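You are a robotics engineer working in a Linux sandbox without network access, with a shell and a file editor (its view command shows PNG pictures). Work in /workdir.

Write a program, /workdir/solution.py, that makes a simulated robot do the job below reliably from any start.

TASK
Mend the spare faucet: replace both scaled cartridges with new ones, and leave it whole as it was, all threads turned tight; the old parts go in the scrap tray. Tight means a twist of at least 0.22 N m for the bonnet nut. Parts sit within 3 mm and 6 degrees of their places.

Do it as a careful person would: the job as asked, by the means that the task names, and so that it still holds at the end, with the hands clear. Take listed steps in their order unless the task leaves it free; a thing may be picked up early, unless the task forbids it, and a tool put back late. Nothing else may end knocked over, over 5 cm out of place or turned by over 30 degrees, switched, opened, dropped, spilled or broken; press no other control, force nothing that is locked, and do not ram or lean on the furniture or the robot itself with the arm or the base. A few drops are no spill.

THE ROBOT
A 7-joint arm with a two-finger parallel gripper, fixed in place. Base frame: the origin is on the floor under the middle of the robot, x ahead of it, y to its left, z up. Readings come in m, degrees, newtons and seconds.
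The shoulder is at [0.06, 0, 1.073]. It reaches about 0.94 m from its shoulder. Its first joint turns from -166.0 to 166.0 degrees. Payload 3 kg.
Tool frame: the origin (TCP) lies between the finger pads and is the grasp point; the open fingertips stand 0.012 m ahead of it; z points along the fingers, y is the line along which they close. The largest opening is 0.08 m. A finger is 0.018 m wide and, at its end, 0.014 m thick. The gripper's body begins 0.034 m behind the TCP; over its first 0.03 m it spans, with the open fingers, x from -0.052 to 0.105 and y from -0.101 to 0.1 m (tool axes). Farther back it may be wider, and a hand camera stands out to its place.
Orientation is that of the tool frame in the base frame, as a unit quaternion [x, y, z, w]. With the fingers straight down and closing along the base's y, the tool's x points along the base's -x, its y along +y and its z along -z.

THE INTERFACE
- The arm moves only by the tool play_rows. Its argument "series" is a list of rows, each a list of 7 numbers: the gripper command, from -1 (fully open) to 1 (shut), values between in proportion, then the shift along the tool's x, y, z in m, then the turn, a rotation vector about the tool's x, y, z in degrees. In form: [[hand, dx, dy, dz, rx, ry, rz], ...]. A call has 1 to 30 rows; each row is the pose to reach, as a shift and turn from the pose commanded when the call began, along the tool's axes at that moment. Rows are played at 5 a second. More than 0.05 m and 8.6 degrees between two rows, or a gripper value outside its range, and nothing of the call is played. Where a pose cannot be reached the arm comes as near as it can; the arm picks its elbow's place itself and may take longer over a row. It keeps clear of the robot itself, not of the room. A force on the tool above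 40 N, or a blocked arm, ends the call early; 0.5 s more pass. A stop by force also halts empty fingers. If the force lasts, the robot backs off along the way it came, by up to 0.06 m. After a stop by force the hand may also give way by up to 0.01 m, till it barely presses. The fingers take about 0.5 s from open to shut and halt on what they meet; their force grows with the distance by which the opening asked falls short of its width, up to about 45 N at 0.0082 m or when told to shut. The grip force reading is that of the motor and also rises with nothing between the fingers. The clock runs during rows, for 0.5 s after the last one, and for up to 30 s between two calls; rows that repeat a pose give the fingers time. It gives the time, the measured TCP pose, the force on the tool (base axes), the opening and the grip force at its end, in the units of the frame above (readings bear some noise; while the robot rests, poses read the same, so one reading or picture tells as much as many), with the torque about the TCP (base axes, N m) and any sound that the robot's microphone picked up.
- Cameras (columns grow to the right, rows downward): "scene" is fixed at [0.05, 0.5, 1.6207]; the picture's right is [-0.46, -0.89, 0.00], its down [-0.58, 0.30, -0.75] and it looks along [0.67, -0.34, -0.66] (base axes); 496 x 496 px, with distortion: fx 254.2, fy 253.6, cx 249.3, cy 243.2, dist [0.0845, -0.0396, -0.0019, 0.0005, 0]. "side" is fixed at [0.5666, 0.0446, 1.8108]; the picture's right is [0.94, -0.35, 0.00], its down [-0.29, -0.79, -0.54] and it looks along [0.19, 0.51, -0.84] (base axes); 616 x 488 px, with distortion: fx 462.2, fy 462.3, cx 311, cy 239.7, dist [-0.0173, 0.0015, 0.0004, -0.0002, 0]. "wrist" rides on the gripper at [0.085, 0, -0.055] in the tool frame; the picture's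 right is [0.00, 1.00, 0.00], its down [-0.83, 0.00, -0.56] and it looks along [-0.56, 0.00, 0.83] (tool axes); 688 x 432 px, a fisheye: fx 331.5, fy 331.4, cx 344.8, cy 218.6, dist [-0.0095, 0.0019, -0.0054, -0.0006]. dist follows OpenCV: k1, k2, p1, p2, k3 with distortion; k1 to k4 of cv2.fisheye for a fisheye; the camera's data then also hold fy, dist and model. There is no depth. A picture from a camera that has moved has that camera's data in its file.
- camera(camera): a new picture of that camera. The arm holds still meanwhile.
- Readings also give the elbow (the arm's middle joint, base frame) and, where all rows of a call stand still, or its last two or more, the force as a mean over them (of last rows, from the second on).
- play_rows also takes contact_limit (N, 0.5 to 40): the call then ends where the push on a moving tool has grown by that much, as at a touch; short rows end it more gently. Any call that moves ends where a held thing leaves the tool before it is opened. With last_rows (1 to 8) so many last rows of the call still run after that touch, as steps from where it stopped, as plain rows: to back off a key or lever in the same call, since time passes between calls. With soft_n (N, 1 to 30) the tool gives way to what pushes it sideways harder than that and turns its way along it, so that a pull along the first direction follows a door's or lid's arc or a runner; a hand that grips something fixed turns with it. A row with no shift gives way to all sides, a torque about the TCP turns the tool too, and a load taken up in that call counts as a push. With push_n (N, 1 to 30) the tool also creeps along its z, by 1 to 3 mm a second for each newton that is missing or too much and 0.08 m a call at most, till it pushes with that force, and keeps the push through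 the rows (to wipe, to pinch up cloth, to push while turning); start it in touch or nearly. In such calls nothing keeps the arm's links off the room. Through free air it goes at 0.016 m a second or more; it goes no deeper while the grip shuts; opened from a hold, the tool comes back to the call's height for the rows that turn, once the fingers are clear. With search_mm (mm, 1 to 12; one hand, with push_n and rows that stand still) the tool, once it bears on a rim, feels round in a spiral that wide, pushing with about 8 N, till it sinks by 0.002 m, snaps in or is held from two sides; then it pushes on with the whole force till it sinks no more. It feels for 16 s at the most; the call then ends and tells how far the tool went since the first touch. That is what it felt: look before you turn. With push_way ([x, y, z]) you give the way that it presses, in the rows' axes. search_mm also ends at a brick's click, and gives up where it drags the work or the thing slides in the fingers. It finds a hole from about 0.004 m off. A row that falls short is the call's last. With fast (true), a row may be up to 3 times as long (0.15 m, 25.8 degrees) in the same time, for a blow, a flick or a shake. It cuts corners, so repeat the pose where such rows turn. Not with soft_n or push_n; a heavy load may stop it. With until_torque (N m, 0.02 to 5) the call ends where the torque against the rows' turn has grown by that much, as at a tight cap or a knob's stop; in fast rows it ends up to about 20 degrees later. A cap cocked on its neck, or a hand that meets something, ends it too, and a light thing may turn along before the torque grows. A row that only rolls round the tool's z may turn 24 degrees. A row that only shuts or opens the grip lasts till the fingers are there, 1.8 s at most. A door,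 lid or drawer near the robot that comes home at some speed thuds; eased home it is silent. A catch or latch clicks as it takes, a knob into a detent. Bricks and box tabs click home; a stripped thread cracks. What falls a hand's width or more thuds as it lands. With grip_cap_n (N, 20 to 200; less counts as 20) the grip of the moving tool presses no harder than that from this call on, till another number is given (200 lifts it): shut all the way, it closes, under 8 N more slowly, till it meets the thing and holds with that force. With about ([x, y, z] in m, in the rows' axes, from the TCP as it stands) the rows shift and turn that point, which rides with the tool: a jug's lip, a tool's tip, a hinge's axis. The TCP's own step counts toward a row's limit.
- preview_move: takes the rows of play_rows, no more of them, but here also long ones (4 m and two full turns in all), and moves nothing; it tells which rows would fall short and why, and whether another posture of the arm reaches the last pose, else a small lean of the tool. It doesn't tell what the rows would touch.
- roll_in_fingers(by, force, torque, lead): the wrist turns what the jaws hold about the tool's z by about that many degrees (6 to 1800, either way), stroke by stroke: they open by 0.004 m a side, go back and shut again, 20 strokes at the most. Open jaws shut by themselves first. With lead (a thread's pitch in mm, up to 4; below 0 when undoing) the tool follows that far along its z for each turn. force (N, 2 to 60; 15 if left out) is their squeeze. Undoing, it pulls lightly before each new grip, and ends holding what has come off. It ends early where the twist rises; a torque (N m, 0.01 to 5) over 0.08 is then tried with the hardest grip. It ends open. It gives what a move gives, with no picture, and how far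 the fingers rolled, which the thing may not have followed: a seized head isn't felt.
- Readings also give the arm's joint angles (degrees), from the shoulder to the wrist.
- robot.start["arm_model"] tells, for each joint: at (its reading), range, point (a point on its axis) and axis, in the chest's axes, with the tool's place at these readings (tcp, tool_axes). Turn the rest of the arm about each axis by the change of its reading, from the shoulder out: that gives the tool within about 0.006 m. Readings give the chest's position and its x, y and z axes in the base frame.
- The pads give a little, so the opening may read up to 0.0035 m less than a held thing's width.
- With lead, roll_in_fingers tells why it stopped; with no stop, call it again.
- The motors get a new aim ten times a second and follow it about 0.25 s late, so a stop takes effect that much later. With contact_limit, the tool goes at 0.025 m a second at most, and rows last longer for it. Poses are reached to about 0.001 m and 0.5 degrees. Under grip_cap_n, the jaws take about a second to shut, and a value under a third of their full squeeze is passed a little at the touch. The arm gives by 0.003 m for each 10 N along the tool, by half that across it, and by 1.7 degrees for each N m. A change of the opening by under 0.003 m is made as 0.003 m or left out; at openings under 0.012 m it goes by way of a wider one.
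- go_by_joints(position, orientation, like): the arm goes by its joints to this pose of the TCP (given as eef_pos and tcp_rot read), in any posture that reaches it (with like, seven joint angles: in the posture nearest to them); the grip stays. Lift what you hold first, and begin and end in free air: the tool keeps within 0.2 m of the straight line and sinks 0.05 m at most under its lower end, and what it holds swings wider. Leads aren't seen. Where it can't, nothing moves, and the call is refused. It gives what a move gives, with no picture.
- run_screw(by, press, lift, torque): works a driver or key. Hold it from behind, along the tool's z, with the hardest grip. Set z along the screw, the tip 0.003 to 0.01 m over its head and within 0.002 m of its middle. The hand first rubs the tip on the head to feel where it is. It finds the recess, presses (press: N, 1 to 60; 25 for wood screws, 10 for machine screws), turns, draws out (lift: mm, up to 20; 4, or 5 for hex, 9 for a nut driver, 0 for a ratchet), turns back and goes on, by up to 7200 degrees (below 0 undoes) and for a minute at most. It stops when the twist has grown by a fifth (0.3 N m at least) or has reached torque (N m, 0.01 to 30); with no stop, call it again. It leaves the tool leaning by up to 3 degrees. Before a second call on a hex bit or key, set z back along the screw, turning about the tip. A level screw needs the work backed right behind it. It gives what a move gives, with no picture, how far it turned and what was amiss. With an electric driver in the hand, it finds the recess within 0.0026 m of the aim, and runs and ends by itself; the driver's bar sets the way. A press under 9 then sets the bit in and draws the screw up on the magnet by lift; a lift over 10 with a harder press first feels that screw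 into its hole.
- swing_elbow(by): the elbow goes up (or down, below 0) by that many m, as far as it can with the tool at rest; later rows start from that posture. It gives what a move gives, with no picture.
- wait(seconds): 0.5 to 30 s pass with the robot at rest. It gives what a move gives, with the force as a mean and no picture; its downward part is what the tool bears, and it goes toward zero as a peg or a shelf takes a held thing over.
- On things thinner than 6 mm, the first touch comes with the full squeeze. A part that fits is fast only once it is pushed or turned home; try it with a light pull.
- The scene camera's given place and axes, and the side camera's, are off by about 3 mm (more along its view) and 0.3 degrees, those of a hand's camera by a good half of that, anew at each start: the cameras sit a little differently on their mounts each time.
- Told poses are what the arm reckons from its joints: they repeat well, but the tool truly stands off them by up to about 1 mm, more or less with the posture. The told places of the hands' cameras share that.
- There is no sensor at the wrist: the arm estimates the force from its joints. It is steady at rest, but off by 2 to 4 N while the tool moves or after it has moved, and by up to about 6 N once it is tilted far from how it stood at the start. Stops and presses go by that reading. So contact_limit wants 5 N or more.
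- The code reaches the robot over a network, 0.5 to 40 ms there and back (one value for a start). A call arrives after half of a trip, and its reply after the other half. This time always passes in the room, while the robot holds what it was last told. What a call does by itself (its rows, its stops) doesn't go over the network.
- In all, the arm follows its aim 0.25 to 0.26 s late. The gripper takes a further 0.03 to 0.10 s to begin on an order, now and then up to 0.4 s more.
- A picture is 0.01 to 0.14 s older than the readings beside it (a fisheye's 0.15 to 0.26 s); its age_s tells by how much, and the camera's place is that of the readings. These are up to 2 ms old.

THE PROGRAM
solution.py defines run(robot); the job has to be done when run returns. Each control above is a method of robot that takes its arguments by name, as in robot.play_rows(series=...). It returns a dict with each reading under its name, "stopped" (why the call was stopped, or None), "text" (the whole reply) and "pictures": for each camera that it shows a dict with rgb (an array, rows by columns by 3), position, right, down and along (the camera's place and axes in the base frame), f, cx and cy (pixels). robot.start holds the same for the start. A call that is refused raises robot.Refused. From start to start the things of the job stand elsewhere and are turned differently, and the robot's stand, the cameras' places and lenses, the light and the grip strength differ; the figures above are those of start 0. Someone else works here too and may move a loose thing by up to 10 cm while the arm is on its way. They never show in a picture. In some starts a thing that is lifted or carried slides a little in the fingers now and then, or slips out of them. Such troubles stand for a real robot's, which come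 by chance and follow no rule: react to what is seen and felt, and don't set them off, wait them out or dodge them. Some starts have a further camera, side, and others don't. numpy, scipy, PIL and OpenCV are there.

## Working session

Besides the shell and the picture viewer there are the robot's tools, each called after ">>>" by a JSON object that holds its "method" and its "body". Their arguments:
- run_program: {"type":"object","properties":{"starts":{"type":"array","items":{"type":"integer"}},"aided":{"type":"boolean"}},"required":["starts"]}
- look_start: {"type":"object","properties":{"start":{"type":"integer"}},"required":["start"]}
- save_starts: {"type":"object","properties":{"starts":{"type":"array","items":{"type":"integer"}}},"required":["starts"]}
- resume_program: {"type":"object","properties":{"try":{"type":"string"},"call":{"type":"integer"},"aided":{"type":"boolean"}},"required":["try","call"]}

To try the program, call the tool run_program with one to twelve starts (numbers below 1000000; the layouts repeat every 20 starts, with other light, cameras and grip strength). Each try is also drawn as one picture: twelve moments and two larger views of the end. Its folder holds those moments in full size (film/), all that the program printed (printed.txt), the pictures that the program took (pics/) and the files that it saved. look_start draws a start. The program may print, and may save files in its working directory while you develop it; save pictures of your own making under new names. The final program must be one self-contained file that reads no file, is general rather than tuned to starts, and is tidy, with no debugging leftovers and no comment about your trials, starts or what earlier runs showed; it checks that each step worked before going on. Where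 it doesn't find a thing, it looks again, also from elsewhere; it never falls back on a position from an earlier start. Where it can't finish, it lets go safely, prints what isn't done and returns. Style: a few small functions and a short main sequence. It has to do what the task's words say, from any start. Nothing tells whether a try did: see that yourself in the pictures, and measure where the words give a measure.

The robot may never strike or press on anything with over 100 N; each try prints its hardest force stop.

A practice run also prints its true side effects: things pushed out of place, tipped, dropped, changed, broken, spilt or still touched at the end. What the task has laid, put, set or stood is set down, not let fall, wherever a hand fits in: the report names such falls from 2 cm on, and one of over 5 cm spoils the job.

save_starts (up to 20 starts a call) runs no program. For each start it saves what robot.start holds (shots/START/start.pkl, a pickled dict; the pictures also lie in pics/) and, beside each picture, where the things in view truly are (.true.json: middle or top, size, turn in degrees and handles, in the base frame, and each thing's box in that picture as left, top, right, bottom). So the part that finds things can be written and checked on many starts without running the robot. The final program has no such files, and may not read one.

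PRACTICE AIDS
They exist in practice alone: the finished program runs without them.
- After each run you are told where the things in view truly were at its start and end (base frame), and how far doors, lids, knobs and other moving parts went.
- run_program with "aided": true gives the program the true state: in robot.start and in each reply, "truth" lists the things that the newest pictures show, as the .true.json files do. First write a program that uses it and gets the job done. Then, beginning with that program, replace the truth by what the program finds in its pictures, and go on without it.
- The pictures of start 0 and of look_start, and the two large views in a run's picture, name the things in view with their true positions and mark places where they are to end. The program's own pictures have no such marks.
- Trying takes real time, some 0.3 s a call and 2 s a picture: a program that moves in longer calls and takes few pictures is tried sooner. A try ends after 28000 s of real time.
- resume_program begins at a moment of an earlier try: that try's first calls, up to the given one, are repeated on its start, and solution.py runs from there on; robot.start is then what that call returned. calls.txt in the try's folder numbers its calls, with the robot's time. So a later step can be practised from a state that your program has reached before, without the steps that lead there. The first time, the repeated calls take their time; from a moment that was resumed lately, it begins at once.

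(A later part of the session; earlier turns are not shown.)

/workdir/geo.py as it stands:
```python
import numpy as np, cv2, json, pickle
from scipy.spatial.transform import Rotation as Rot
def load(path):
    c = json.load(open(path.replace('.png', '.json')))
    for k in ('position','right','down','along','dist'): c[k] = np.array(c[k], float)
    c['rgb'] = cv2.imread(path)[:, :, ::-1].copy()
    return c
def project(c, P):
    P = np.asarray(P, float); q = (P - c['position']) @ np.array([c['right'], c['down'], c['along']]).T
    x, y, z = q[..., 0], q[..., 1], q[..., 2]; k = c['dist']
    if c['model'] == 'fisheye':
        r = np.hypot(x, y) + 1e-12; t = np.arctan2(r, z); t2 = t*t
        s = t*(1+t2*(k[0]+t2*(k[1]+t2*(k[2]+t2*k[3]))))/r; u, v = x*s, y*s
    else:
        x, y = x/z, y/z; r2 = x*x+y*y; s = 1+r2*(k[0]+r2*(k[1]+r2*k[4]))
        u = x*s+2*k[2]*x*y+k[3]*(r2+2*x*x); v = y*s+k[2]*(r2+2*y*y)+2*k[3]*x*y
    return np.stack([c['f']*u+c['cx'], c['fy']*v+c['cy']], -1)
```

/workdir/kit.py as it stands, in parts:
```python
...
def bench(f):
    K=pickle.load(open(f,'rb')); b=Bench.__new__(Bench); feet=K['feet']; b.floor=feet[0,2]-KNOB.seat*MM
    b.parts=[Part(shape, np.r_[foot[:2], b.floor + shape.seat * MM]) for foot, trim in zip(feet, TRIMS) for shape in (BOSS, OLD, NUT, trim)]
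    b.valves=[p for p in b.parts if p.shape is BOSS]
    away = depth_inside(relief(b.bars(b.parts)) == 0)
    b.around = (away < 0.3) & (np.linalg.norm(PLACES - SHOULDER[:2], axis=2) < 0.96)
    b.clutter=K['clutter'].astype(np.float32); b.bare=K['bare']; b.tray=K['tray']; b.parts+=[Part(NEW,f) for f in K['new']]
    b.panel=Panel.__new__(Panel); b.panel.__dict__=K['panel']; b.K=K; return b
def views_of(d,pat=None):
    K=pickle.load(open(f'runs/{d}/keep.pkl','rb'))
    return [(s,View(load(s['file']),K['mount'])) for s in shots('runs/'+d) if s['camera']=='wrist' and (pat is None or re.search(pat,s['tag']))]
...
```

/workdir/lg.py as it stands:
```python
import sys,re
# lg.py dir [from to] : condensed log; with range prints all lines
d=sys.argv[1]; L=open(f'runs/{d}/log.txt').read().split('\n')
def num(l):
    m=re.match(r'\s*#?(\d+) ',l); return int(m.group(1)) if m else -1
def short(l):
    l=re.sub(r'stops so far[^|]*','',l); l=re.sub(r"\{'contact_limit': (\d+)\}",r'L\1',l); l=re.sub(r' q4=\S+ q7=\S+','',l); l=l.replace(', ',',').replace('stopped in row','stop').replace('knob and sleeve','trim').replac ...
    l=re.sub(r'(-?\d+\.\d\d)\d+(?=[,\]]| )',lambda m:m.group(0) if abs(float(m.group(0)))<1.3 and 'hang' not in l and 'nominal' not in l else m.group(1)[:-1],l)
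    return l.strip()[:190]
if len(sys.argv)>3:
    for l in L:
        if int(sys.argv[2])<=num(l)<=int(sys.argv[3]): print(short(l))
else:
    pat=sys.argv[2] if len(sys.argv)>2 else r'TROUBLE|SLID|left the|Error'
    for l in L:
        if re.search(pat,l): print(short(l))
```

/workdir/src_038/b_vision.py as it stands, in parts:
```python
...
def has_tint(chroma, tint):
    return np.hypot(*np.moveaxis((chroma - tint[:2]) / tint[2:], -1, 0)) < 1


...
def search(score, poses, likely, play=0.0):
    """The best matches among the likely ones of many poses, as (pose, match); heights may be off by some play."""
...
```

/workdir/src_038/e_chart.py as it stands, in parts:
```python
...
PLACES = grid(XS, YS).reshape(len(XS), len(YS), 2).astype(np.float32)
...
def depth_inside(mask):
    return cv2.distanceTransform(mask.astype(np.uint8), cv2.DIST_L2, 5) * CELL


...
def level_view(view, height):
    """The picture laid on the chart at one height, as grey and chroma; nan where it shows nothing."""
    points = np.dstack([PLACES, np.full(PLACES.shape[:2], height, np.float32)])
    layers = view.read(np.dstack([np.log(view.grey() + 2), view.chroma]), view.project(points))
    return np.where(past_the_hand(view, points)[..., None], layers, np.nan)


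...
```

```bash
cd /workdir; python3 lg.py 038_start418 'gap|felt|TROUBLE|see|hang|top|found|turned|wind' | cut -c1-170 | head -90; grep -h "felt" runs/03[4-8]*/log.txt | cut -c1-100 | head -20
```

```text
31 [39.0]  n=3 L6 p=[0.502,0.2661,0.9967] yaw=133.8 lean=0.0 F=[0.2,0.1,1.4] Mz=0.1 w=0.0 gf=26.9 stop 2: TOUCH
#35 [74] see hot trim [0.5053,0.417,0.9057,0.0,0.0] moved [-0.625,0.1875] match 0.6287
#42 [84] hang hot trim [-1.9,-0.8,0.8,1.0] 0.3 0.3775
#45 [100] hang hot trim [-4.9,-0.4,9.0,-11.75] 0.3 0.3664
47 [104.2] set hot trim n=6 L5 p=[0.4057,0.4676,0.9075] yaw=-2.1 lean=0.0 F=[1.3,-1.2,-0.4] Mz=0.01 w=0.0459 gf=35.9 stop 4: TOUCH
#47 [104] gap [0.1,0.1202,-0.1]
#52 [110] see bonnet nut [0.5065,0.4174,0.9177,0.0,0.0] moved [1.1875,0.4375] match 0.6401
#91 [188] hang bonnet nut [0.5,0.1,-1.0,0.3] 0.9 0.9445
#94 [203] hang bonnet nut [0.75,0.0,-1.1,0.6] 1.2 1.204
97 [207.2] set bonnet nut n=6 L5 p=[0.614,0.2724,0.8861] yaw=165.6 lean=0.1 F=[0.4,0.9,0.8] Mz=0.17 w=0.0344 gf=35.9 stop 5: TOUCH
#97 [207] gap [-0.5641,-0.2079,0.6]
#103 [218] see valve body [0.5066,0.4167,0.9057,0.0,0.0] moved [0.0625,-0.75] match 0.4086
#116 [239] hang scaled [-1.3,0.3,1.3,-1.1] 0.6 0.6653
#119 [257] hang scaled [-1.1,0.3,1.3,-1.0] 0.7 0.7387
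#121 [265] hang scaled [-0.5,0.5,0.8,-0.75] 0.7 0.7301
123 [269.2] set scaled n=6 L5 p=[0.4804,0.1311,0.9211] yaw=34.9 lean=-0.0 F=[0.1,-0.7,0.2] Mz=0.1 w=0.0078 gf=35.5 stop 4: TOUCH
#123 [269] gap [-0.4268,0.5253,-0.2]
#129 [288] see new [0.6221,0.4426,0.8597,0.0,0.0] moved [-0.1875,-0.4375] match 0.5776
#135 [294] hang new [-1.3,0.1,0.8,0.25] 0.5 0.5154
#137 [298] hang new [-0.8,0.1,0.8,0.1] 0.5 0.5274
#137 [298] see valve body [0.5063,0.4164,0.9057,0.0,0.0] moved [-0.3125,-0.25] match 0.5892
139 [302.2] offer new n=6 L8 p=[0.5062,0.4164,0.9799] yaw=38.3 lean=0.3 F=[1.2,0.1,-1.6] Mz=0.28 w=0.008 gf=35.5 stop 5: TOUCH
140 [303.7] offer new n=5 L8 p=[0.5065,0.4163,0.9796] yaw=38.1 lean=0.4 F=[0.5,-0.8,0.1] Mz=0.18 w=0.008 gf=36.2 stop 4: TOUCH
#140 [304] gap [0.1873,-0.1646,17.2]
148 [317.0] push n=3 L6 p=[0.5062,0.4167,0.9864] yaw=38.0 lean=0.1 F=[0.3,-0.9,-0.2] Mz=0.1 w=0.0 gf=28.1 stop 2: TOUCH
149 [320.5] push n=22 L30 p=[0.5062,0.417,0.9864] yaw=38.1 lean=-0.2 F=[-1.4,-2.3,3.9] Mz=0.11 w=0.0 gf=28.2 stop 15: TOUCH
#150 [322] top new 0.0007
#154 [331] see bonnet nut [0.6134,0.2725,0.8597,165.6,0.0] moved [-1.6,0.0] match 0.646
#160 [338] hang bonnet nut [1.9,0.1,-1.8,0.6] 1.2 1.2097
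#163 [344] hang bonnet nut [1.9,0.5,1.4,0.25] 0.9 0.9625
#163 [344] see valve body [0.5062,0.4166,0.9057,0.0,0.0] moved [-0.0625,0.1875] match 0.5414
166 [350.8] offer bonnet nut n=7 L6 p=[0.5063,0.4179,0.9521] yaw=105.8 lean=-0.6 F=[1.0,0.8,-2.6] Mz=0.08 w=0.0342 gf=35.4 stop 6: TOUCH
167 [351.8] offer bonnet nut n=5 L6 p=[0.5063,0.4179,0.952] yaw=105.8 lean=-0.6 F=[1.1,0.2,-0.8] Mz=0.08 w=0.0342 gf=35.6 stop 3: TOUCH
#167 [352] gap [0.1418,1.0625,8.9]
168 [355.7] offer bonnet nut n=2 {'push_n': 7,'search_mm': 3} p=[0.5063,0.4179,0.952] yaw=105.8 lean=-0.6 F=[1.3,-0.3,0.2] Mz=0.1 w=0.0342 gf=35.2 the tool went since the
#168 [356] felt [0.1418,1.0625,8.9]
#171 [359] hang bonnet nut [1.75,0.4,1.6,2.25] 0.9 0.9153
#171 [359] see valve body [0.5061,0.4171,0.9057,0.0,0.0] moved [-0.125,0.5] match 0.5831
174 [364.8] offer bonnet nut n=7 L6 p=[0.5057,0.4182,0.9522] yaw=106.3 lean=-0.9 F=[0.2,-0.6,-1.4] Mz=0.29 w=0.0342 gf=35.5 stop 6: TOUCH
175 [365.9] offer bonnet nut n=5 L6 p=[0.5057,0.4183,0.9522] yaw=105.7 lean=-0.6 F=[0.3,-0.8,-2.3] Mz=0.26 w=0.0342 gf=35.4 stop 3: TOUCH
#175 [366] gap [-0.3332,0.9625,9.1]
176 [370.5] offer bonnet nut n=2 {'push_n': 7,'search_mm': 3} p=[0.5057,0.4183,0.9522] yaw=105.3 lean=-0.5 F=[0.5,-0.9,-1.4] Mz=0.25 w=0.0342 gf=35.0 the tool went since 
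#176 [370] felt [-0.3332,0.9625,9.1]
#179 [374] hang bonnet nut [1.9,0.5,1.6,3.0] 0.9 0.9187
#179 [374] see valve body [0.5057,0.419,0.9057,0.0,0.0] moved [-0.4375,1.8] match 0.5465
182 [379.8] offer bonnet nut n=7 L6 p=[0.507,0.4175,0.9559] yaw=106.3 lean=-0.6 F=[0.5,-0.8,0.7] Mz=0.22 w=0.0343 gf=35.8 stop 6: TOUCH
183 [380.8] offer bonnet nut n=5 L6 p=[0.5069,0.4174,0.9559] yaw=106.3 lean=-0.6 F=[0.1,-1.0,0.1] Mz=0.31 w=0.0343 gf=35.6 stop 3: TOUCH
#183 [381] gap [0.7524,0.1098,12.8]
184 [386.6] offer bonnet nut n=2 {'push_n': 7,'search_mm': 3} p=[0.5065,0.4192,0.9517] yaw=106.3 lean=-0.3 F=[0.5,-0.5,0.9] Mz=0.05 w=0.0342 gf=35.3 the tool went since t
#184 [387] felt [0.3524,1.9,8.6]
#187 [390] hang bonnet nut [1.6,0.4,1.6,2.1] 0.8 0.8949
#187 [390] see valve body [0.5065,0.4188,0.9057,0.0,0.0] moved [0.8125,-0.1875] match 0.5393
190 [396.2] offer bonnet nut n=7 L6 p=[0.506,0.4201,0.9523] yaw=106.3 lean=-0.6 F=[1.2,-0.6,-0.4] Mz=0.16 w=0.0342 gf=35.3 stop 6: TOUCH
191 [397.1] offer bonnet nut n=5 L6 p=[0.506,0.4201,0.9523] yaw=106.3 lean=-0.6 F=[0.9,-1.0,-0.3] Mz=0.16 w=0.0342 gf=35.3 stop 2: TOUCH
#191 [397] gap [0.1438,-0.8473,9.2]
#192 [414] felt [-4.5,-0.2473,9.0]
#194 [416] TROUBLE offer bonnet nut the bonnet nut does not go on
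#197 [431] hang bonnet nut [1.8,0.3,1.3,1.0] 0.9 0.9618
200 [435.7] set bonnet nut n=6 L5 p=[0.6159,0.3329,0.8886] yaw=-160.3 lean=-0.5 F=[0.8,-1.0,0.2] Mz=0.08 w=0.0342 gf=36.2 stop 5: TOUCH
201 [436.8] set bonnet nut n=5 L5 p=[0.6156,0.3328,0.8885] yaw=-160.3 lean=-0.3 F=[0.5,-1.0,0.0] Mz=0.05 w=0.0342 gf=35.5 stop 3: TOUCH
#201 [437] gap [0.8061,0.3735,3.4]
#229 [470] found bonnet nut [0.6181,0.333,0.8597,199.6,0.0,1.0292] [0.6175,0.3333,0.8608,0.0,0.0,1.0275] [0.6155,0.3333,0.8634,0.0,180.0,0.7373] [0.6138,0.3338,0.8601,-9.
#232 [505] see bonnet nut [0.6158,0.3328,0.8597,199.6,0.0] moved [-2.3,-0.1875] match 0.7286
#238 [511] hang bonnet nut [1.8,0.0,-1.9,0.3] 1.0 1.0592
#241 [517] hang bonnet nut [1.9,0.1,-0.1,0.3] 1.0 1.028
#241 [517] see valve body [0.4998,0.4201,0.9057,0.0,0.0] moved [-6.6,1.3] match 0.5353
#243 [518] hang bonnet nut [2.0,0.3,-0.25,0.25] 1.0 1.0696
#243 [518] see valve body [0.5,0.42,0.9057,0.0,0.0] moved [0.1875,-0.125] match 0.5563
246 [524.9] offer bonnet nut n=7 L6 p=[0.4995,0.4213,0.9504] yaw=108.8 lean=0.0 F=[1.1,2.3,-0.3] Mz=0.12 w=0.0344 gf=36.2 stop 6: TOUCH
247 [525.9] offer bonnet nut n=5 L6 p=[0.4995,0.4213,0.9504] yaw=109.4 lean=0.0 F=[2.4,0.2,-0.5] Mz=0.2 w=0.0344 gf=36.3 stop 2: TOUCH
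#247 [526] gap [-0.5029,1.2169,7.4]
248 [529.9] offer bonnet nut n=2 {'push_n': 7,'search_mm': 3} p=[0.4995,0.4214,0.9504] yaw=108.8 lean=0.0 F=[1.9,0.8,-1.0] Mz=0.05 w=0.0344 gf=36.8 the tool went since th
#248 [530] felt [-0.5029,1.3,7.4]
#251 [532] hang bonnet nut [1.8,0.4,0.6,2.8] 0.9 0.9501
#251 [532] see valve body [0.4994,0.4204,0.9057,0.0,0.0] moved [-0.625,0.4375] match 0.5641
254 [538.8] offer bonnet nut n=7 L6 p=[0.4995,0.4209,0.952] yaw=109.4 lean=0.5 F=[1.7,-1.4,-0.1] Mz=0.06 w=0.0344 gf=35.8 stop 6: TOUCH
255 [539.8] offer bonnet nut n=5 L6 p=[0.4995,0.4209,0.952] yaw=109.4 lean=0.3 F=[1.4,-1.0,-0.4] Mz=0.23 w=0.0344 gf=36.5 stop 2: TOUCH
#255 [540] gap [0.1221,0.3794,9.0]
#256 [557] felt [-5.0,0.5794,7.9]
#258 [559] TROUBLE offer bonnet nut the hand was held up on its way
#261 [572] hang bonnet nut [3.1,-0.3,4.1,11.6] 0.5 0.3678
263 [575.6] set bonnet nut n=6 L5 p=[0.6112,0.3313,0.8914] yaw=-160.5 lean=12.1 F=[1.3,-1.3,-0.6] Mz=0.14 w=0.0344 gf=35.7 stop 5: TOUCH
264 [576.6] set bonnet nut n=5 L5 p=[0.6115,0.3315,0.8913] yaw=-160.7 lean=11.8 F=[0.7,-2.2,-1.5] Mz=0.35 w=0.0343 gf=36.3 stop 2: TOUCH
#264 [577] gap [0.2625,0.3352,2.9]
#292 [610] found bonnet nut [0.6163,0.3328,0.8597,199.3,0.0,1.0138] [0.6148,0.333,0.8619,0.0,0.0,1.0128] [0.6148,0.333,0.8623,0.0,180.0,0.7284] [0.6148,0.3328,0.8556,352.
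#295 [645] see bonnet nut [0.6137,0.3323,0.8597,199.3,0.0] moved [-2.5,-0.5] match 0.7376
300 [651.3] lift bonnet nut n=3  p=[0.6137,0.3323,0.9168] yaw=-160.5 lean=0.2 F=[0.3,-1.0,-0.4] Mz=0.11 w=0.0 gf=24.4 stop 3: the held thing left the tool; the commanded 
#300 [651] TROUBLE lift bonnet nut the part slipped out of the fingers
#328 [684] found bonnet nut [0.625,0.3398,0.8608,0.0,0.0,1.0042] [0.6232,0.3398,0.8634,0.0,180.0,0.7058] [0.6233,0.3398,0.8578,-5.25,90.0,0.5713] [0.6233,0.3398,0.8578,35
#331 [717] see bonnet nut [0.6234,0.3391,0.8597,0.0,0.0] moved [-1.6,-0.625] match 0.8213
   #155 [301] TROUBLE the fingers felt nothing where a part should be
   #201 [405] felt [-1.2528, 1.4872, 5.8]
   #437 [883] felt [-1.1078, 1.5156, 5.4]
   #361 [713] felt [-1.1533, 1.1828, 5.6]
   #364 [735] felt [-3.2362, -0.9813, 5.6]
   #202 [406] felt [-1.0745, 1.6162, 5.5]
   #401 [796] felt [-2.3569, 1.7682, 5.8]
   #168 [356] felt [0.1418, 1.0625, 8.9]
   #176 [370] felt [-0.3332, 0.9625, 9.1]
   #184 [387] felt [0.3524, 1.9098, 8.6]
   #192 [414] felt [-4.5562, -0.2473, 9.0]
   #248 [530] felt [-0.5029, 1.3169, 7.4]
   #256 [557] felt [-5.0779, 0.5794, 7.9]
```

```bash
cd /workdir; python3 - <<'E'
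import glob,re,json,collections,numpy as np
G=collections.defaultdict(list)
for f in sorted(glob.glob('runs/03[4-8]*/log.txt')):
    tag=''
    for l in open(f):
        m=re.match(r'\d+ \[\S+\] (.*?) n=',l)
        if m: tag=m[1]
        m=re.search(r' gap (\[.*?\])',l)
        if m: G[re.sub('hot |cold ','',tag)].append(round(json.loads(m[1])[2],1))
for k,g in G.items(): print(k,len(g),sorted(g))
E
```

```text
set knob and sleeve 57 [-0.6, -0.5, -0.5, -0.3, -0.3, -0.3, -0.3, -0.3, -0.2, -0.2, -0.2, -0.2, -0.2, -0.2, -0.2, -0.2, -0.1, -0.1, -0.1, -0.1, -0.1, -0.1, -0.1, -0.1, -0.1, -0.1, -0.1, 0.0, 0.0, -0.0, -0.0, 0.0, 0.0, 0.0, 0.0, 0.0, 0.0, 0.0, 0.0, 0.0, 0.1, 0.1, 0.1, 0.1, 0.1, 0.2, 0.2, 0.2, 0.2, 0.2, 0.3, 0.4, 0.5, 0.5, 0.5, 0.6, 0.6]
set bonnet nut 55 [-0.7, -0.5, -0.4, -0.4, -0.4, -0.4, -0.4, -0.4, -0.3, -0.2, -0.2, -0.1, -0.1, -0.1, -0.1, -0.1, 0.0, -0.0, 0.0, 0.0, 0.0, 0.1, 0.1, 0.2, 0.2, 0.2, 0.2, 0.3, 0.3, 0.3, 0.3, 0.4, 0.4, 0.4, 0.4, 0.5, 0.6, 0.6, 0.6, 0.6, 0.6, 0.7, 0.8, 0.8, 0.8, 1.0, 1.0, 1.1, 1.8, 2.9, 3.1, 3.4, 5.4, 6.0, 6.1]
set scaled cartridge 60 [-0.8, -0.6, -0.6, -0.5, -0.4, -0.4, -0.4, -0.4, -0.3, -0.3, -0.3, -0.3, -0.3, -0.3, -0.2, -0.2, -0.2, -0.2, -0.2, -0.2, -0.2, -0.2, -0.2, -0.1, -0.1, -0.1, -0.1, -0.1, -0.1, -0.1, -0.1, -0.1, -0.1, -0.1, 0.0, 0.0, -0.0, -0.0, 0.0, 0.0, 0.0, 0.0, 0.0, 0.0, 0.0, 0.0, 0.0, 0.1, 0.1, 0.1, 0.1, 0.1, 0.2, 0.2, 0.2, 0.4, 0.9, 1.1, 1.9, 5.1]
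offer new cartridge 48 [5.5, 8.9, 9.3, 9.5, 10.9, 11.3, 11.4, 11.6, 12.1, 12.2, 12.4, 12.5, 13.0, 13.0, 13.0, 13.1, 13.2, 13.3, 13.3, 13.4, 13.6, 13.8, 14.1, 14.2, 14.2, 15.4, 15.8, 16.0, 16.2, 16.3, 16.4, 16.6, 16.7, 16.8, 16.8, 16.9, 17.0, 17.2, 17.4, 17.5, 17.6, 17.7, 17.9, 17.9, 18.0, 18.1, 18.2, 18.2]
offer bonnet nut 61 [4.6, 4.9, 5.1, 5.3, 5.3, 5.3, 5.3, 5.4, 5.4, 5.5, 5.5, 5.5, 5.5, 5.5, 5.5, 5.6, 5.6, 5.6, 5.6, 5.6, 5.7, 5.7, 5.7, 5.9, 5.9, 5.9, 5.9, 6.0, 6.0, 6.0, 6.1, 6.3, 7.2, 7.4, 8.2, 8.9, 8.9, 8.9, 9.0, 9.0, 9.0, 9.1, 9.1, 9.1, 9.2, 9.2, 9.3, 9.4, 9.5, 9.5, 9.7, 9.7, 9.8, 9.8, 9.8, 9.9, 10.0, 10.0, 10.1, 12.6, 12.8]
offer knob and sleeve 52 [-0.5, -0.4, -0.3, -0.2, -0.2, -0.2, -0.2, -0.2, -0.2, -0.2, -0.1, -0.1, -0.1, -0.1, -0.0, -0.0, 0.0, 0.0, 0.0, 0.0, 0.0, 0.0, 0.0, 0.0, 0.0, 0.0, 0.1, 0.1, 0.1, 0.1, 0.1, 0.1, 0.2, 0.2, 0.2, 0.2, 0.2, 0.3, 1.1, 10.3, 37.5, 38.1, 38.2, 38.3, 38.3, 38.3, 38.3, 38.4, 38.5, 38.6, 38.6, 38.8]
set new cartridge 23 [-8.4, -8.3, -8.3, -8.3, -8.2, -8.2, -8.0, -8.0, -7.9, -7.9, -7.9, -7.7, -7.6, -7.6, -7.5, -7.5, -0.5, -0.3, -0.3, -0.1, 0.0, 0.1, 0.2]
```

```bash
cd /workdir; for d in runs/*; do [ -f $d/log.txt ] || continue; n=$(grep -c . $d/log.txt); s=$(grep "left the tool" $d/log.txt | cut -c1-60 | tr '\n' ';'); [ $n -gt 150 ] && echo "$(basename $d) $n $s"; done | grep -v "^037" | cut -c1-220; cat slides.py | head -30
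```

```text
026_start1 181 
026_start11 183 
026_start18 717 
029_start0 186 
029_start1 167 
029_start12 262 
029_start13 163 
029_start2 170 
031_start100 164 
031_start102 479 
031_start112 345 
034_start200 429 
034_start201 575 
034_start203 445 
034_start204 639 
034_start205 213 170 [350.4] offer bonnet nut n=22  p=[0.4778, 0.4943, 1.0017;
034_start206 541 
034_start207 441 
034_start208 521 
034_start209 193 
034_start210 694 
034_start211 158 
034_start212 421 
036_start205 503 349 [699.2] offer bonnet nut n=12  p=[0.525, 0.323, 1.0238] ;
036_start208 778 
038_start400 578 
038_start402 559 
038_start409 508 
038_start411 526 
038_start412 502 
038_start413 542 
038_start414 514 
038_start415 502 
038_start416 496 
038_start417 490 
038_start418 594 300 [651.3] lift bonnet nut n=3  p=[0.6137, 0.3323, 0.9168] ;
038_start419 503 
import pickle,glob,numpy as np,os,sys
from scipy.spatial.transform import Rotation as R
for d in sorted(sum([glob.glob(f'/workdir/runs/{p}*') for p in sys.argv[1:]],[])):
    S=pickle.load(open(d+'/shots.pkl','rb')); out=[]; n=0
    for s in S:
        w=s['tag'].split(' ')
        if w[0] in('lift','set','offer'):
            key={'new':'brass','hot':'sleeve','cold':'sleeve'}.get(w[1],w[1]); n+=w[0]=='lift'
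            c=[t for t in s['truth'] if 'centre' in t and key in t['name']]
            if not c: continue
            t=min(c,key=lambda t:np.linalg.norm(np.array(t['centre'])-s['at']))
            rel=(np.array(t['centre'])-s['at'])*1000; dz=-rel[2]-dict(brass=23,scaled=23,sleeve=25.5,bonnet=12.5)[key]
            if abs(dz)>2.5 or np.hypot(*rel[:2])>3 or t['tilt']>3: out.append(f"{s['call']}{w[0][0]}-{key[:3]}:xy{np.hypot(*rel[:2]):.0f},z{dz:.0f},t{t['tilt']}")
    print(os.path.basename(d)[9:],n,'lifts',' '.join(out))
```

```bash
cd /workdir; for d in runs/037*; do echo "== $d"; grep -E "DROPPED|SHIFTED|GAVE UP|TROUBLE|found " $d/log.txt | sed -E 's/^ +#[0-9]+ \[[0-9]+\] //; s/(found [a-z ]+\[[^]]*\]).*/\1/; s/knob and sleeve/trim/g; s/ cartridge//g' | cut -c1-100 | uniq -c | awk '{$1=$1};1' | tr '\n' '|' | cut -c1-1100; echo; done
```

```text
== runs/037_start300
1 SHIFTED hot trim park|1 SHIFTED bonnet nut park|1 DROPPED tray [0.6355, 0.2357, 1.007]|1 TROUBLE tray the part slipped out of the fingers|1 found scaled [0.668, 0.2038, 0.867, 315.0, 90.0, 0.5087]|

== runs/037_start301
1 DROPPED set .* sleeve [0.5709, 0.4337, 1.0454]|1 TROUBLE set hot trim the part slipped out of the fingers|1 found hot trim [0.5798, 0.4315, 0.9061, 0.0, 0.0, 0.5728]|1 SHIFTED hot trim park|1 DROPPED set bonnet [0.5799, 0.4325, 1.0241]|1 TROUBLE set bonnet nut the part slipped out of the fingers|1 found bonnet nut [0.5795, 0.4315, 0.9247, 0.0, 0.0, 0.5808]|

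== runs/037_start302
1 SHIFTED hot trim park|1 DROPPED set bonnet [0.3987, 0.6094, 1.0087]|1 TROUBLE set bonnet nut the part slipped out of the fingers|1 found bonnet nut [0.3847, 0.6915, 0.8645, 0.0, 180.0, 0.5769]|1 TROUBLE grasp bonnet nut the hand has no room at the bonnet nut|1 found bonnet nut [0.3847, 0.6917, 0.8645, 0.0, 180.0, 0.5629]|1 TROUBLE grasp bonnet nut the hand has no room at the bonnet nut|1 found bonnet nut [0.3853, 0.6902, 0.866, 0.0, 180.0, 0.5855]|1 TROUBLE grasp bonnet nut the hand has no room at the bonnet nut|1 GAVE UP bonnet nut park|1 DROPPED tray [0.4878, 0.4586, 1.0608]|1 TROUBLE tray the part slipped out of the fingers|1 found scaled [0.4913, 0.4515, 0.9075, 166.5, 90.0, 0.3375]|1 TROUBLE grasp scaled the hand has no room at the scaled|1 found scaled [0.492, 0.4514, 0.906, 167.0, 90.0, 0.3609]|1 TROUBLE grasp scaled the hand has no room at the scaled|1 found scaled [0.4922, 0.4513, 0.906, 166.75, 90.0, 0.3705]|1 TROUBLE grasp scaled the hand has no room at the scaled|1 GAVE UP scaled scrap|1 DROPPED offer new [0.4315, 0.6089, 0.9869]|1 TROUBLE offer new the part slipped out

== runs/037_start303
1 SHIFTED hot trim park|1 DROPPED set bonnet [0.4568, 0.6921, 0.9204]|1 TROUBLE set bonnet nut the part slipped out of the fingers|1 found bonnet nut [0.5335, 0.5825, 0.8577, 267.0, 90.0, 0.2915]|1 TROUBLE grasp bonnet nut the hand has no room at the bonnet nut|1 found bonnet nut [0.5328, 0.584, 0.86, 273.75, 90.0, 0.2598]|1 TROUBLE grasp bonnet nut the hand has no room at the bonnet nut|1 found bonnet nut [0.5313, 0.5804, 0.86, 272.75, 90.0, 0.2893]|1 TROUBLE grasp bonnet nut the hand has no room at the bonnet nut|1 GAVE UP bonnet nut park|1 DROPPED tray [0.4926, 0.4241, 1.0604]|1 TROUBLE tray the part slipped out of the fingers|1 found scaled [0.5877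, 0.427, 0.8634, 93.0, 90.0, 0.2505]|1 TROUBLE grasp scaled the hand has no room at the scaled|1 found scaled [0.5889, 0.4266, 0.86, 92.25, 90.0, 0.1921]|1 found scaled [0.588, 0.4268, 0.863, 93.0, 90.0, 0.2371]|1 TROUBLE grasp scaled the hand has no room at the scaled|1 found scaled [0.5877, 0.427, 0.863, 93.0, 90.0, 0.2366]|1 TROUBLE grasp scaled the hand has no room at the scaled|1 GAVE UP scaled scrap|1 SHIFTED new push_on|1 TROUBLE

== runs/037_start304

== runs/037_start305
1 DROPPED set .* sleeve [0.4201, 0.4902, 1.0189]|1 TROUBLE set hot trim the part slipped out of the fingers|1 found hot trim|

== runs/037_start306
1 SHIFTED hot trim park|1 DROPPED set bonnet [0.6641, 0.5179, 0.9458]|1 TROUBLE set bonnet nut the part slipped out of the fingers|1 found bonnet nut [0.6412, 0.4722, 0.8615, 103.5, 90.0, 0.4349]|

== runs/037_start307
1 SHIFTED hot trim park|1 DROPPED set bonnet [0.5636, 0.4822, 0.9199]|1 TROUBLE set bonnet nut the part slipped out of the fingers|1 found bonnet nut [0.6038, 0.5358, 0.8656, 0.0, 180.0, 0.4295]|1 TROUBLE grasp bonnet nut the hand has no room at the bonnet nut|1 found bonnet nut [0.6036, 0.5353, 0.866, 0.0, 180.0, 0.4369]|1 TROUBLE grasp bonnet nut the hand has no room at the bonnet nut|1 found bonnet nut [0.6034, 0.5354, 0.866, 0.0, 180.0, 0.4304]|1 TROUBLE grasp bonnet nut the hand has no room at the bonnet nut|1 GAVE UP bonnet nut park|1 DROPPED tray [0.6295, 0.0852, 1.0061]|1 TROUBLE tray the part slipped out of the fingers|1 found scaled [0.6645, 0.0838, 0.8735, 353.25, 90.0, 0.4475]|1 TROUBLE grasp scaled the fingers did not get down to the scaled|1 found scaled [0.7147, 0.2586, 0.86, -64.2558, 90.0, 0.4223]|1 TROUBLE grasp scaled the fingers did not get down to the scaled|1 found scaled [0.7225, 0.2527, 0.8622, 235.5, 90.0, 0.4154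]|1 TROUBLE lift scaled the scaled does not come upright|1 GAVE UP scaled scrap|1 SHIFTED new push_on|1 TROUBLE grasp bonnet nut the hand has no room

== runs/037_start308
1 DROPPED set .* sleeve [0.5794, 0.4955, 1.0336]|1 TROUBLE set hot trim the part slipped out of the fingers|1 found hot trim|

== runs/037_start309
1 DROPPED set .* sleeve [0.4648, 0.4399, 1.0315]|1 TROUBLE set hot trim the part slipped out of the fingers|1 found hot trim|

== runs/037_start310
1 DROPPED set .* sleeve [0.5183, 0.6315, 0.9401]|1 TROUBLE set hot trim the part slipped out of the fingers|3 TROUBLE set hot trim the hand was held up on its way|1 GAVE UP hot trim park|1 SHIFTED bonnet nut park|1 DROPPED tray [0.5974, 0.5388, 1.061]|1 TROUBLE tray the part slipped out of the fingers|1 found scaled [0.5968, 0.54, 0.9232, 0.0, 0.0, 0.4105]|1 SHIFTED scaled scrap|1 DROPPED offer new [0.5975, 0.5392, 1.0143]|1 TROUBLE offer new the part slipped out of the fingers|1 found new [0.5981, 0.5388, 0.923, 0.0, 0.0, 0.3552]|1 SHIFTED new push_on|1 DROPPED offer bonnet [0.5986, 0.5389, 1.0279]|1 TROUBLE offer bonnet nut the part slipped out of the fingers|1 found bonnet nut [0.683, 0.47, 0.8616, 0.0, 0.0, 0.8511]|1 SHIFTED bonnet nut screw_on|1 TROUBLE grasp hot trim the hot trim is not where it was|1 found hot trim [0.4988, 0.585, 0.8601, 0.0, 0.0, 0.5422]|1 TROUBLE offer hot trim the hot trim does not go on|1 found hot trim [0.5122, 0.6196, 0.8601, -30.1289, 0.0, 0.5891]|1 TROUBLE offer hot trim the hot trim does not go on|1 found hot trim [0.5123, 0.6138, 0.8601, -30.1294, 0

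== runs/037_start311
1 DROPPED set .* sleeve [0.5097, 0.3634, 1.0449]|1 TROUBLE set hot trim the part slipped out of the fingers|1 found hot trim [0.5185, 0.374, 0.8583, 0.0, 0.0, 0.599]|1 SHIFTED hot trim park|1 DROPPED set bonnet [0.6142, 0.5373, 1.0247]|1 TROUBLE set bonnet nut the part slipped out of the fingers|1 found bonnet nut [0.6282, 0.5171, 0.9248, 0.0, 0.0, 0.6869]|1 SHIFTED bonnet nut park|1 DROPPED tray [0.6124, 0.4358, 1.0618]|1 TROUBLE tray the part slipped out of the fingers|1 found scaled [0.6962, 0.3638, 0.8613, 285.75, 90.0, 0.1817]|1 found scaled [0.6957, 0.3633, 0.8621, 285.0, 90.0, 0.1882]|1 TROUBLE recover the scaled is nowhere to be seen|1 found scaled [0.6962, 0.364, 0.8606, 286.5, 90.0, 0.1687]|1 found scaled [0.6955, 0.3633, 0.8621, 285.0, 90.0, 0.1839]|1 TROUBLE recover the scaled is nowhere to be seen|1 found scaled [0.696, 0.3638, 0.8609, 285.75, 90.0, 0.1935]|1 found scaled [0.6957, 0.3633, 0.8621, 284.25, 90.0, 0.2164]|1 TROUBLE grasp scaled the hand has no room at the scaled|1 GAVE UP scaled scrap|4 TROUBLE set new the new does not get down to the counter|1 GAVE UP new p
```

```bash
cd /workdir; python3 slides.py 026 031 034 036 038 2>&1 | cut -c1-260; for r in 034_start205 036_start205; do python3 lg.py $r 'left the|found|TROUBLE' | cut -c1-200; done
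```

```text
1 3 lifts 
11 3 lifts 
18 13 lifts 466s-bra:xy2,z1,t9
100 4 lifts 
101 1 lifts 
102 12 lifts 322o-bra:xy3,z0,t3
112 9 lifts 305l-sca:xy2,z1,t6
200 9 lifts 186o-bon:xy2,z-1,t4
201 12 lifts 165o-bon:xy1,z3,t0 394o-bon:xy1,z-0,t4 400o-bon:xy1,z-0,t4
203 10 lifts 
204 12 lifts 
205 5 lifts 
206 12 lifts 
207 10 lifts 96s-bon:xy1,z3,t0
208 10 lifts 
209 4 lifts 141l-bra:xy4,z-7,t1 143o-bra:xy5,z-6,t0
210 12 lifts 48s-sle:xy3,z-0,t0
211 3 lifts 
212 9 lifts 
205 11 lifts 
208 12 lifts 
400 15 lifts 
402 13 lifts 
409 12 lifts 
411 13 lifts 
412 12 lifts 
413 14 lifts 
414 13 lifts 
415 12 lifts 
416 12 lifts 
417 12 lifts 
418 8 lifts 
419 12 lifts 
170 [350.4] offer bonnet nut n=22  p=[0.4778,0.4943,1.0017] yaw=154.5 lean=0.1 F=[0.5,0.6,0.0] Mz=-0.22 w=0.0 gf=25.2 stop 15: the held thing left the tool; the commanded pose is now the mea
#170 [350] TROUBLE the part slipped out of the fingers
349 [699.2] offer bonnet nut n=12  p=[0.525,0.323,1.0238] yaw=143.3 lean=0.1 F=[0.5,0.7,-0.6] Mz=-0.09 w=0.0 gf=24.6 stop 8: the held thing left the tool; the commanded pose is now the measu
#349 [699] TROUBLE offer bonnet nut the part slipped out of the fingers
#376 [734] found bonnet nut [0.3842,0.3242,0.8533,-2.25,90.0,0.6837] [0.3842,0.2935,0.8559,-2.25,90.0,0.683] [0.6258,0.3802,0.8634,309.75,90.0,0.6345] [0.6258,0.3802,0.8626,129.75,90.0,0.544
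#377 [765] TROUBLE grasp bonnet nut the hand has no room at the bonnet nut
#404 [799] found bonnet nut [0.626,0.38,0.863,309.75,90.0,0.6736] [0.384,0.2987,0.8536,-2.25,90.0,0.6065] [0.3842,0.3208,0.8533,-2.25,90.0,0.5664] [0.6262,0.3802,0.8619,129.0,90.0,0.5641]
#405 [830] TROUBLE grasp bonnet nut the hand has no room at the bonnet nut
#432 [864] found bonnet nut [0.3837,0.3038,0.8495,-2.25,90.0,0.6954] [0.626,0.3797,0.863,309.0,90.0,0.6495] [0.6279,0.3791,0.86,308.25,90.0,0.6352] [0.627,0.3805,0.86,129.75,90.0,0.5671]
#433 [895] TROUBLE grasp bonnet nut the hand has no room at the bonnet nut
#460 [928] found bonnet nut [0.3839,0.3119,0.8495,-2.0,90.0,0.6946] [0.3837,0.3118,0.8488,-2.25,90.0,0.6886] [0.6267,0.3795,0.8619,309.0,90.0,0.6538] [0.6275,0.3802,0.8593,129.75,90.0,0.595]
#461 [960] TROUBLE grasp bonnet nut the hand has no room at the bonnet nut
#488 [993] found bonnet nut [0.3837,0.2938,0.8514,-2.25,90.0,0.6858] [0.3839,0.3109,0.8495,-2.0,90.0,0.68] [0.384,0.3338,0.8559,-2.25,90.0,0.6777] [0.6262,0.38,0.8615,309.0,90.0,0.6602]
#489 [1024] TROUBLE grasp bonnet nut the hand has no room at the bonnet nut
```

```bash
cd /workdir; cat t41.py | head -40; ls v/*.pkl | head -30; cat off.py; cat zoom.py
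```

```text
from kit import *
import glob
ims=[]
for d in sorted(glob.glob('runs/038_*')):
    d=d[5:]; b=bench(f'runs/{d}/keep.pkl'); core=depth_inside(b.tray)>0.02; out=[]
    for s,v in views_of(d,'tray'):
        L=level_view(v,b.floor+0.012)[core]; L=L[np.isfinite(L[:,0])]
        out.append(str(np.round(np.percentile(L[:,1:],[10,50,90],0).T,2).tolist()))
    print(d[-3:],*out[:2])
v/bench0.pkl
v/bench1.pkl
v/bench10.pkl
v/bench11.pkl
v/bench12.pkl
v/bench13.pkl
v/bench14.pkl
v/bench15.pkl
v/bench16.pkl
v/bench17.pkl
v/bench18.pkl
v/bench19.pkl
v/bench2.pkl
v/bench3.pkl
v/bench4.pkl
v/bench5.pkl
v/bench6.pkl
v/bench7.pkl
v/bench8.pkl
v/bench9.pkl
v/cal.pkl
v/chart.pkl
v/cloud.pkl
import glob,pickle,json,time,sys,os
from geo import load
def src(*names): return ''.join(open(f'/workdir/src/{n}.py').read() for n in names)
def shots(d):
    S=pickle.load(open(d+'/shots.pkl','rb')); fs=[f for f in sorted(glob.glob(d+'/pics/*.png'),key=lambda f:int(os.path.basename(f).split('_')[0])) if not os.path.basename(f).startswith('000')]
    assert len(fs)==len(S),(len(fs),len(S))
    for s,f in zip(S,fs): s['file']=f
    return S
def tr(s,name): return [t for t in s['truth'] if name in t['name'] and 'centre' in t]
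import sys,numpy as np,cv2
from geo import *
def crop(f,c,half=0.045,size=480,gain=None):
    """virtual pinhole view centred on point c, world up = picture up"""
    cam=load(f); c=np.array(c,float); a=c-cam['position']; d=np.linalg.norm(a); a/=d
    r=np.cross(a,[0,0,1.]); r/=np.linalg.norm(r); dn=np.cross(a,r)
    u=np.linspace(-half,half,size); P=c+u[None,:,None]*r+u[:,None,None]*dn
    uv=project(cam,P).astype(np.float32)
    im=cv2.remap(cam['rgb'][:,:,::-1],uv[...,0],uv[...,1],cv2.INTER_CUBIC)
    im=(255*(im/255.)**0.7).astype(np.uint8)
    cv2.putText(im,f[5:8]+' '+f.split('/')[-1][:3],(3,14),0,0.5,(0,255,255),1)
    return im
def sheet(ims,n,out='v/a.png'):
    ims=list(ims)
    while len(ims)%n: ims.append(np.zeros_like(ims[0]))
    cv2.imwrite(out,np.vstack([np.hstack(ims[i:i+n]) for i in range(0,len(ims),n)]))
def P(r,n): return f'runs/{r:03d}_start18/pics/{n:03d}_wrist.png'
if __name__=='__main__':
    V=(0.503,0.267)
    L=[(4,12,(*V,.96)),(3,15,(.506,.417,.96)),(17,511,(.598,.24,.88)),(16,479,(.593,.12,.885)),(16,498,(*V,.94)),(5,73,(*V,.94)),(13,347,(.407,.222,.875)),(10,256,(*V,.94)),(11,285,(*V,.92)),(12,299,(.44,.527,.895)),(11,273,(*V,.99)),(13,341,(*V,.94))]
    sheet([crop(P(r,n),c,size=450) for r,n,c in L],4)
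```

```bash
cd /workdir; cat > t46.py <<'E'
from kit import *
import glob
PALE=(0.65,-0.65,0.33,0.6)
for d in sorted(glob.glob('runs/038_*')):
    d=d[5:]; b=bench(f'runs/{d}/keep.pkl'); out=[]
    core=depth_inside(b.tray)>0.012; ring=(depth_inside(~b.tray)>0.012)&(depth_inside(~b.tray)<0.06)
    for s,v in views_of(d,'tray'):
        L=level_view(v,b.floor+0.012); ok=np.isfinite(L[...,0]); t=has_tint(L[...,1:],PALE)
        near=np.linalg.norm(PLACES-s['at'][:2],axis=2)<0.025
        out.append(f"vis {ok[core].mean():.2f} core {t[core&ok].mean():.2f} near {t[near&ok].mean():.2f}/{ok[near].mean():.2f} ring {t[ring&ok].mean():.2f} |")
    print(d[-3:],*out[:3])
E
python3 t46.py 2>&1 | grep -v Warn
```

```text
400 vis 1.00 core 0.94 near 1.00/1.00 ring 0.10 | vis 0.88 core 0.94 near 0.93/1.00 ring 0.15 | vis 0.84 core 0.93 near 0.97/1.00 ring 0.18 |
402 vis 1.00 core 0.96 near 1.00/1.00 ring 0.07 | vis 1.00 core 0.90 near 0.99/1.00 ring 0.07 | vis 1.00 core 0.90 near 1.00/1.00 ring 0.11 |
409 vis 1.00 core 1.00 near 1.00/1.00 ring 0.07 | vis 1.00 core 0.92 near 1.00/1.00 ring 0.13 |
411 vis 1.00 core 0.98 near 1.00/1.00 ring 0.17 | vis 0.96 core 0.93 near 0.96/1.00 ring 0.13 |
412 vis 1.00 core 0.98 near 1.00/1.00 ring 0.08 | vis 0.96 core 0.94 near 1.00/1.00 ring 0.11 |
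413 vis 1.00 core 0.95 near 1.00/1.00 ring 0.07 | vis 0.97 core 0.94 near 1.00/1.00 ring 0.11 |
414 vis 1.00 core 1.00 near 1.00/1.00 ring 0.07 | vis 1.00 core 0.73 near 1.00/1.00 ring 0.02 |
415 vis 1.00 core 0.91 near 1.00/1.00 ring 0.13 | vis 1.00 core 0.76 near 1.00/1.00 ring 0.09 |
416 vis 1.00 core 0.97 near 1.00/1.00 ring 0.09 | vis 1.00 core 0.83 near 1.00/1.00 ring 0.09 |
417 vis 1.00 core 1.00 near 1.00/1.00 ring 0.08 | vis 0.87 core 0.91 near 0.99/1.00 ring 0.12 |
418 vis 1.00 core 0.95 near 1.00/1.00 ring 0.10 |
419 vis 1.00 core 0.95 near 1.00/1.00 ring 0.13 | vis 1.00 core 0.83 near 1.00/1.00 ring 0.16 |
```

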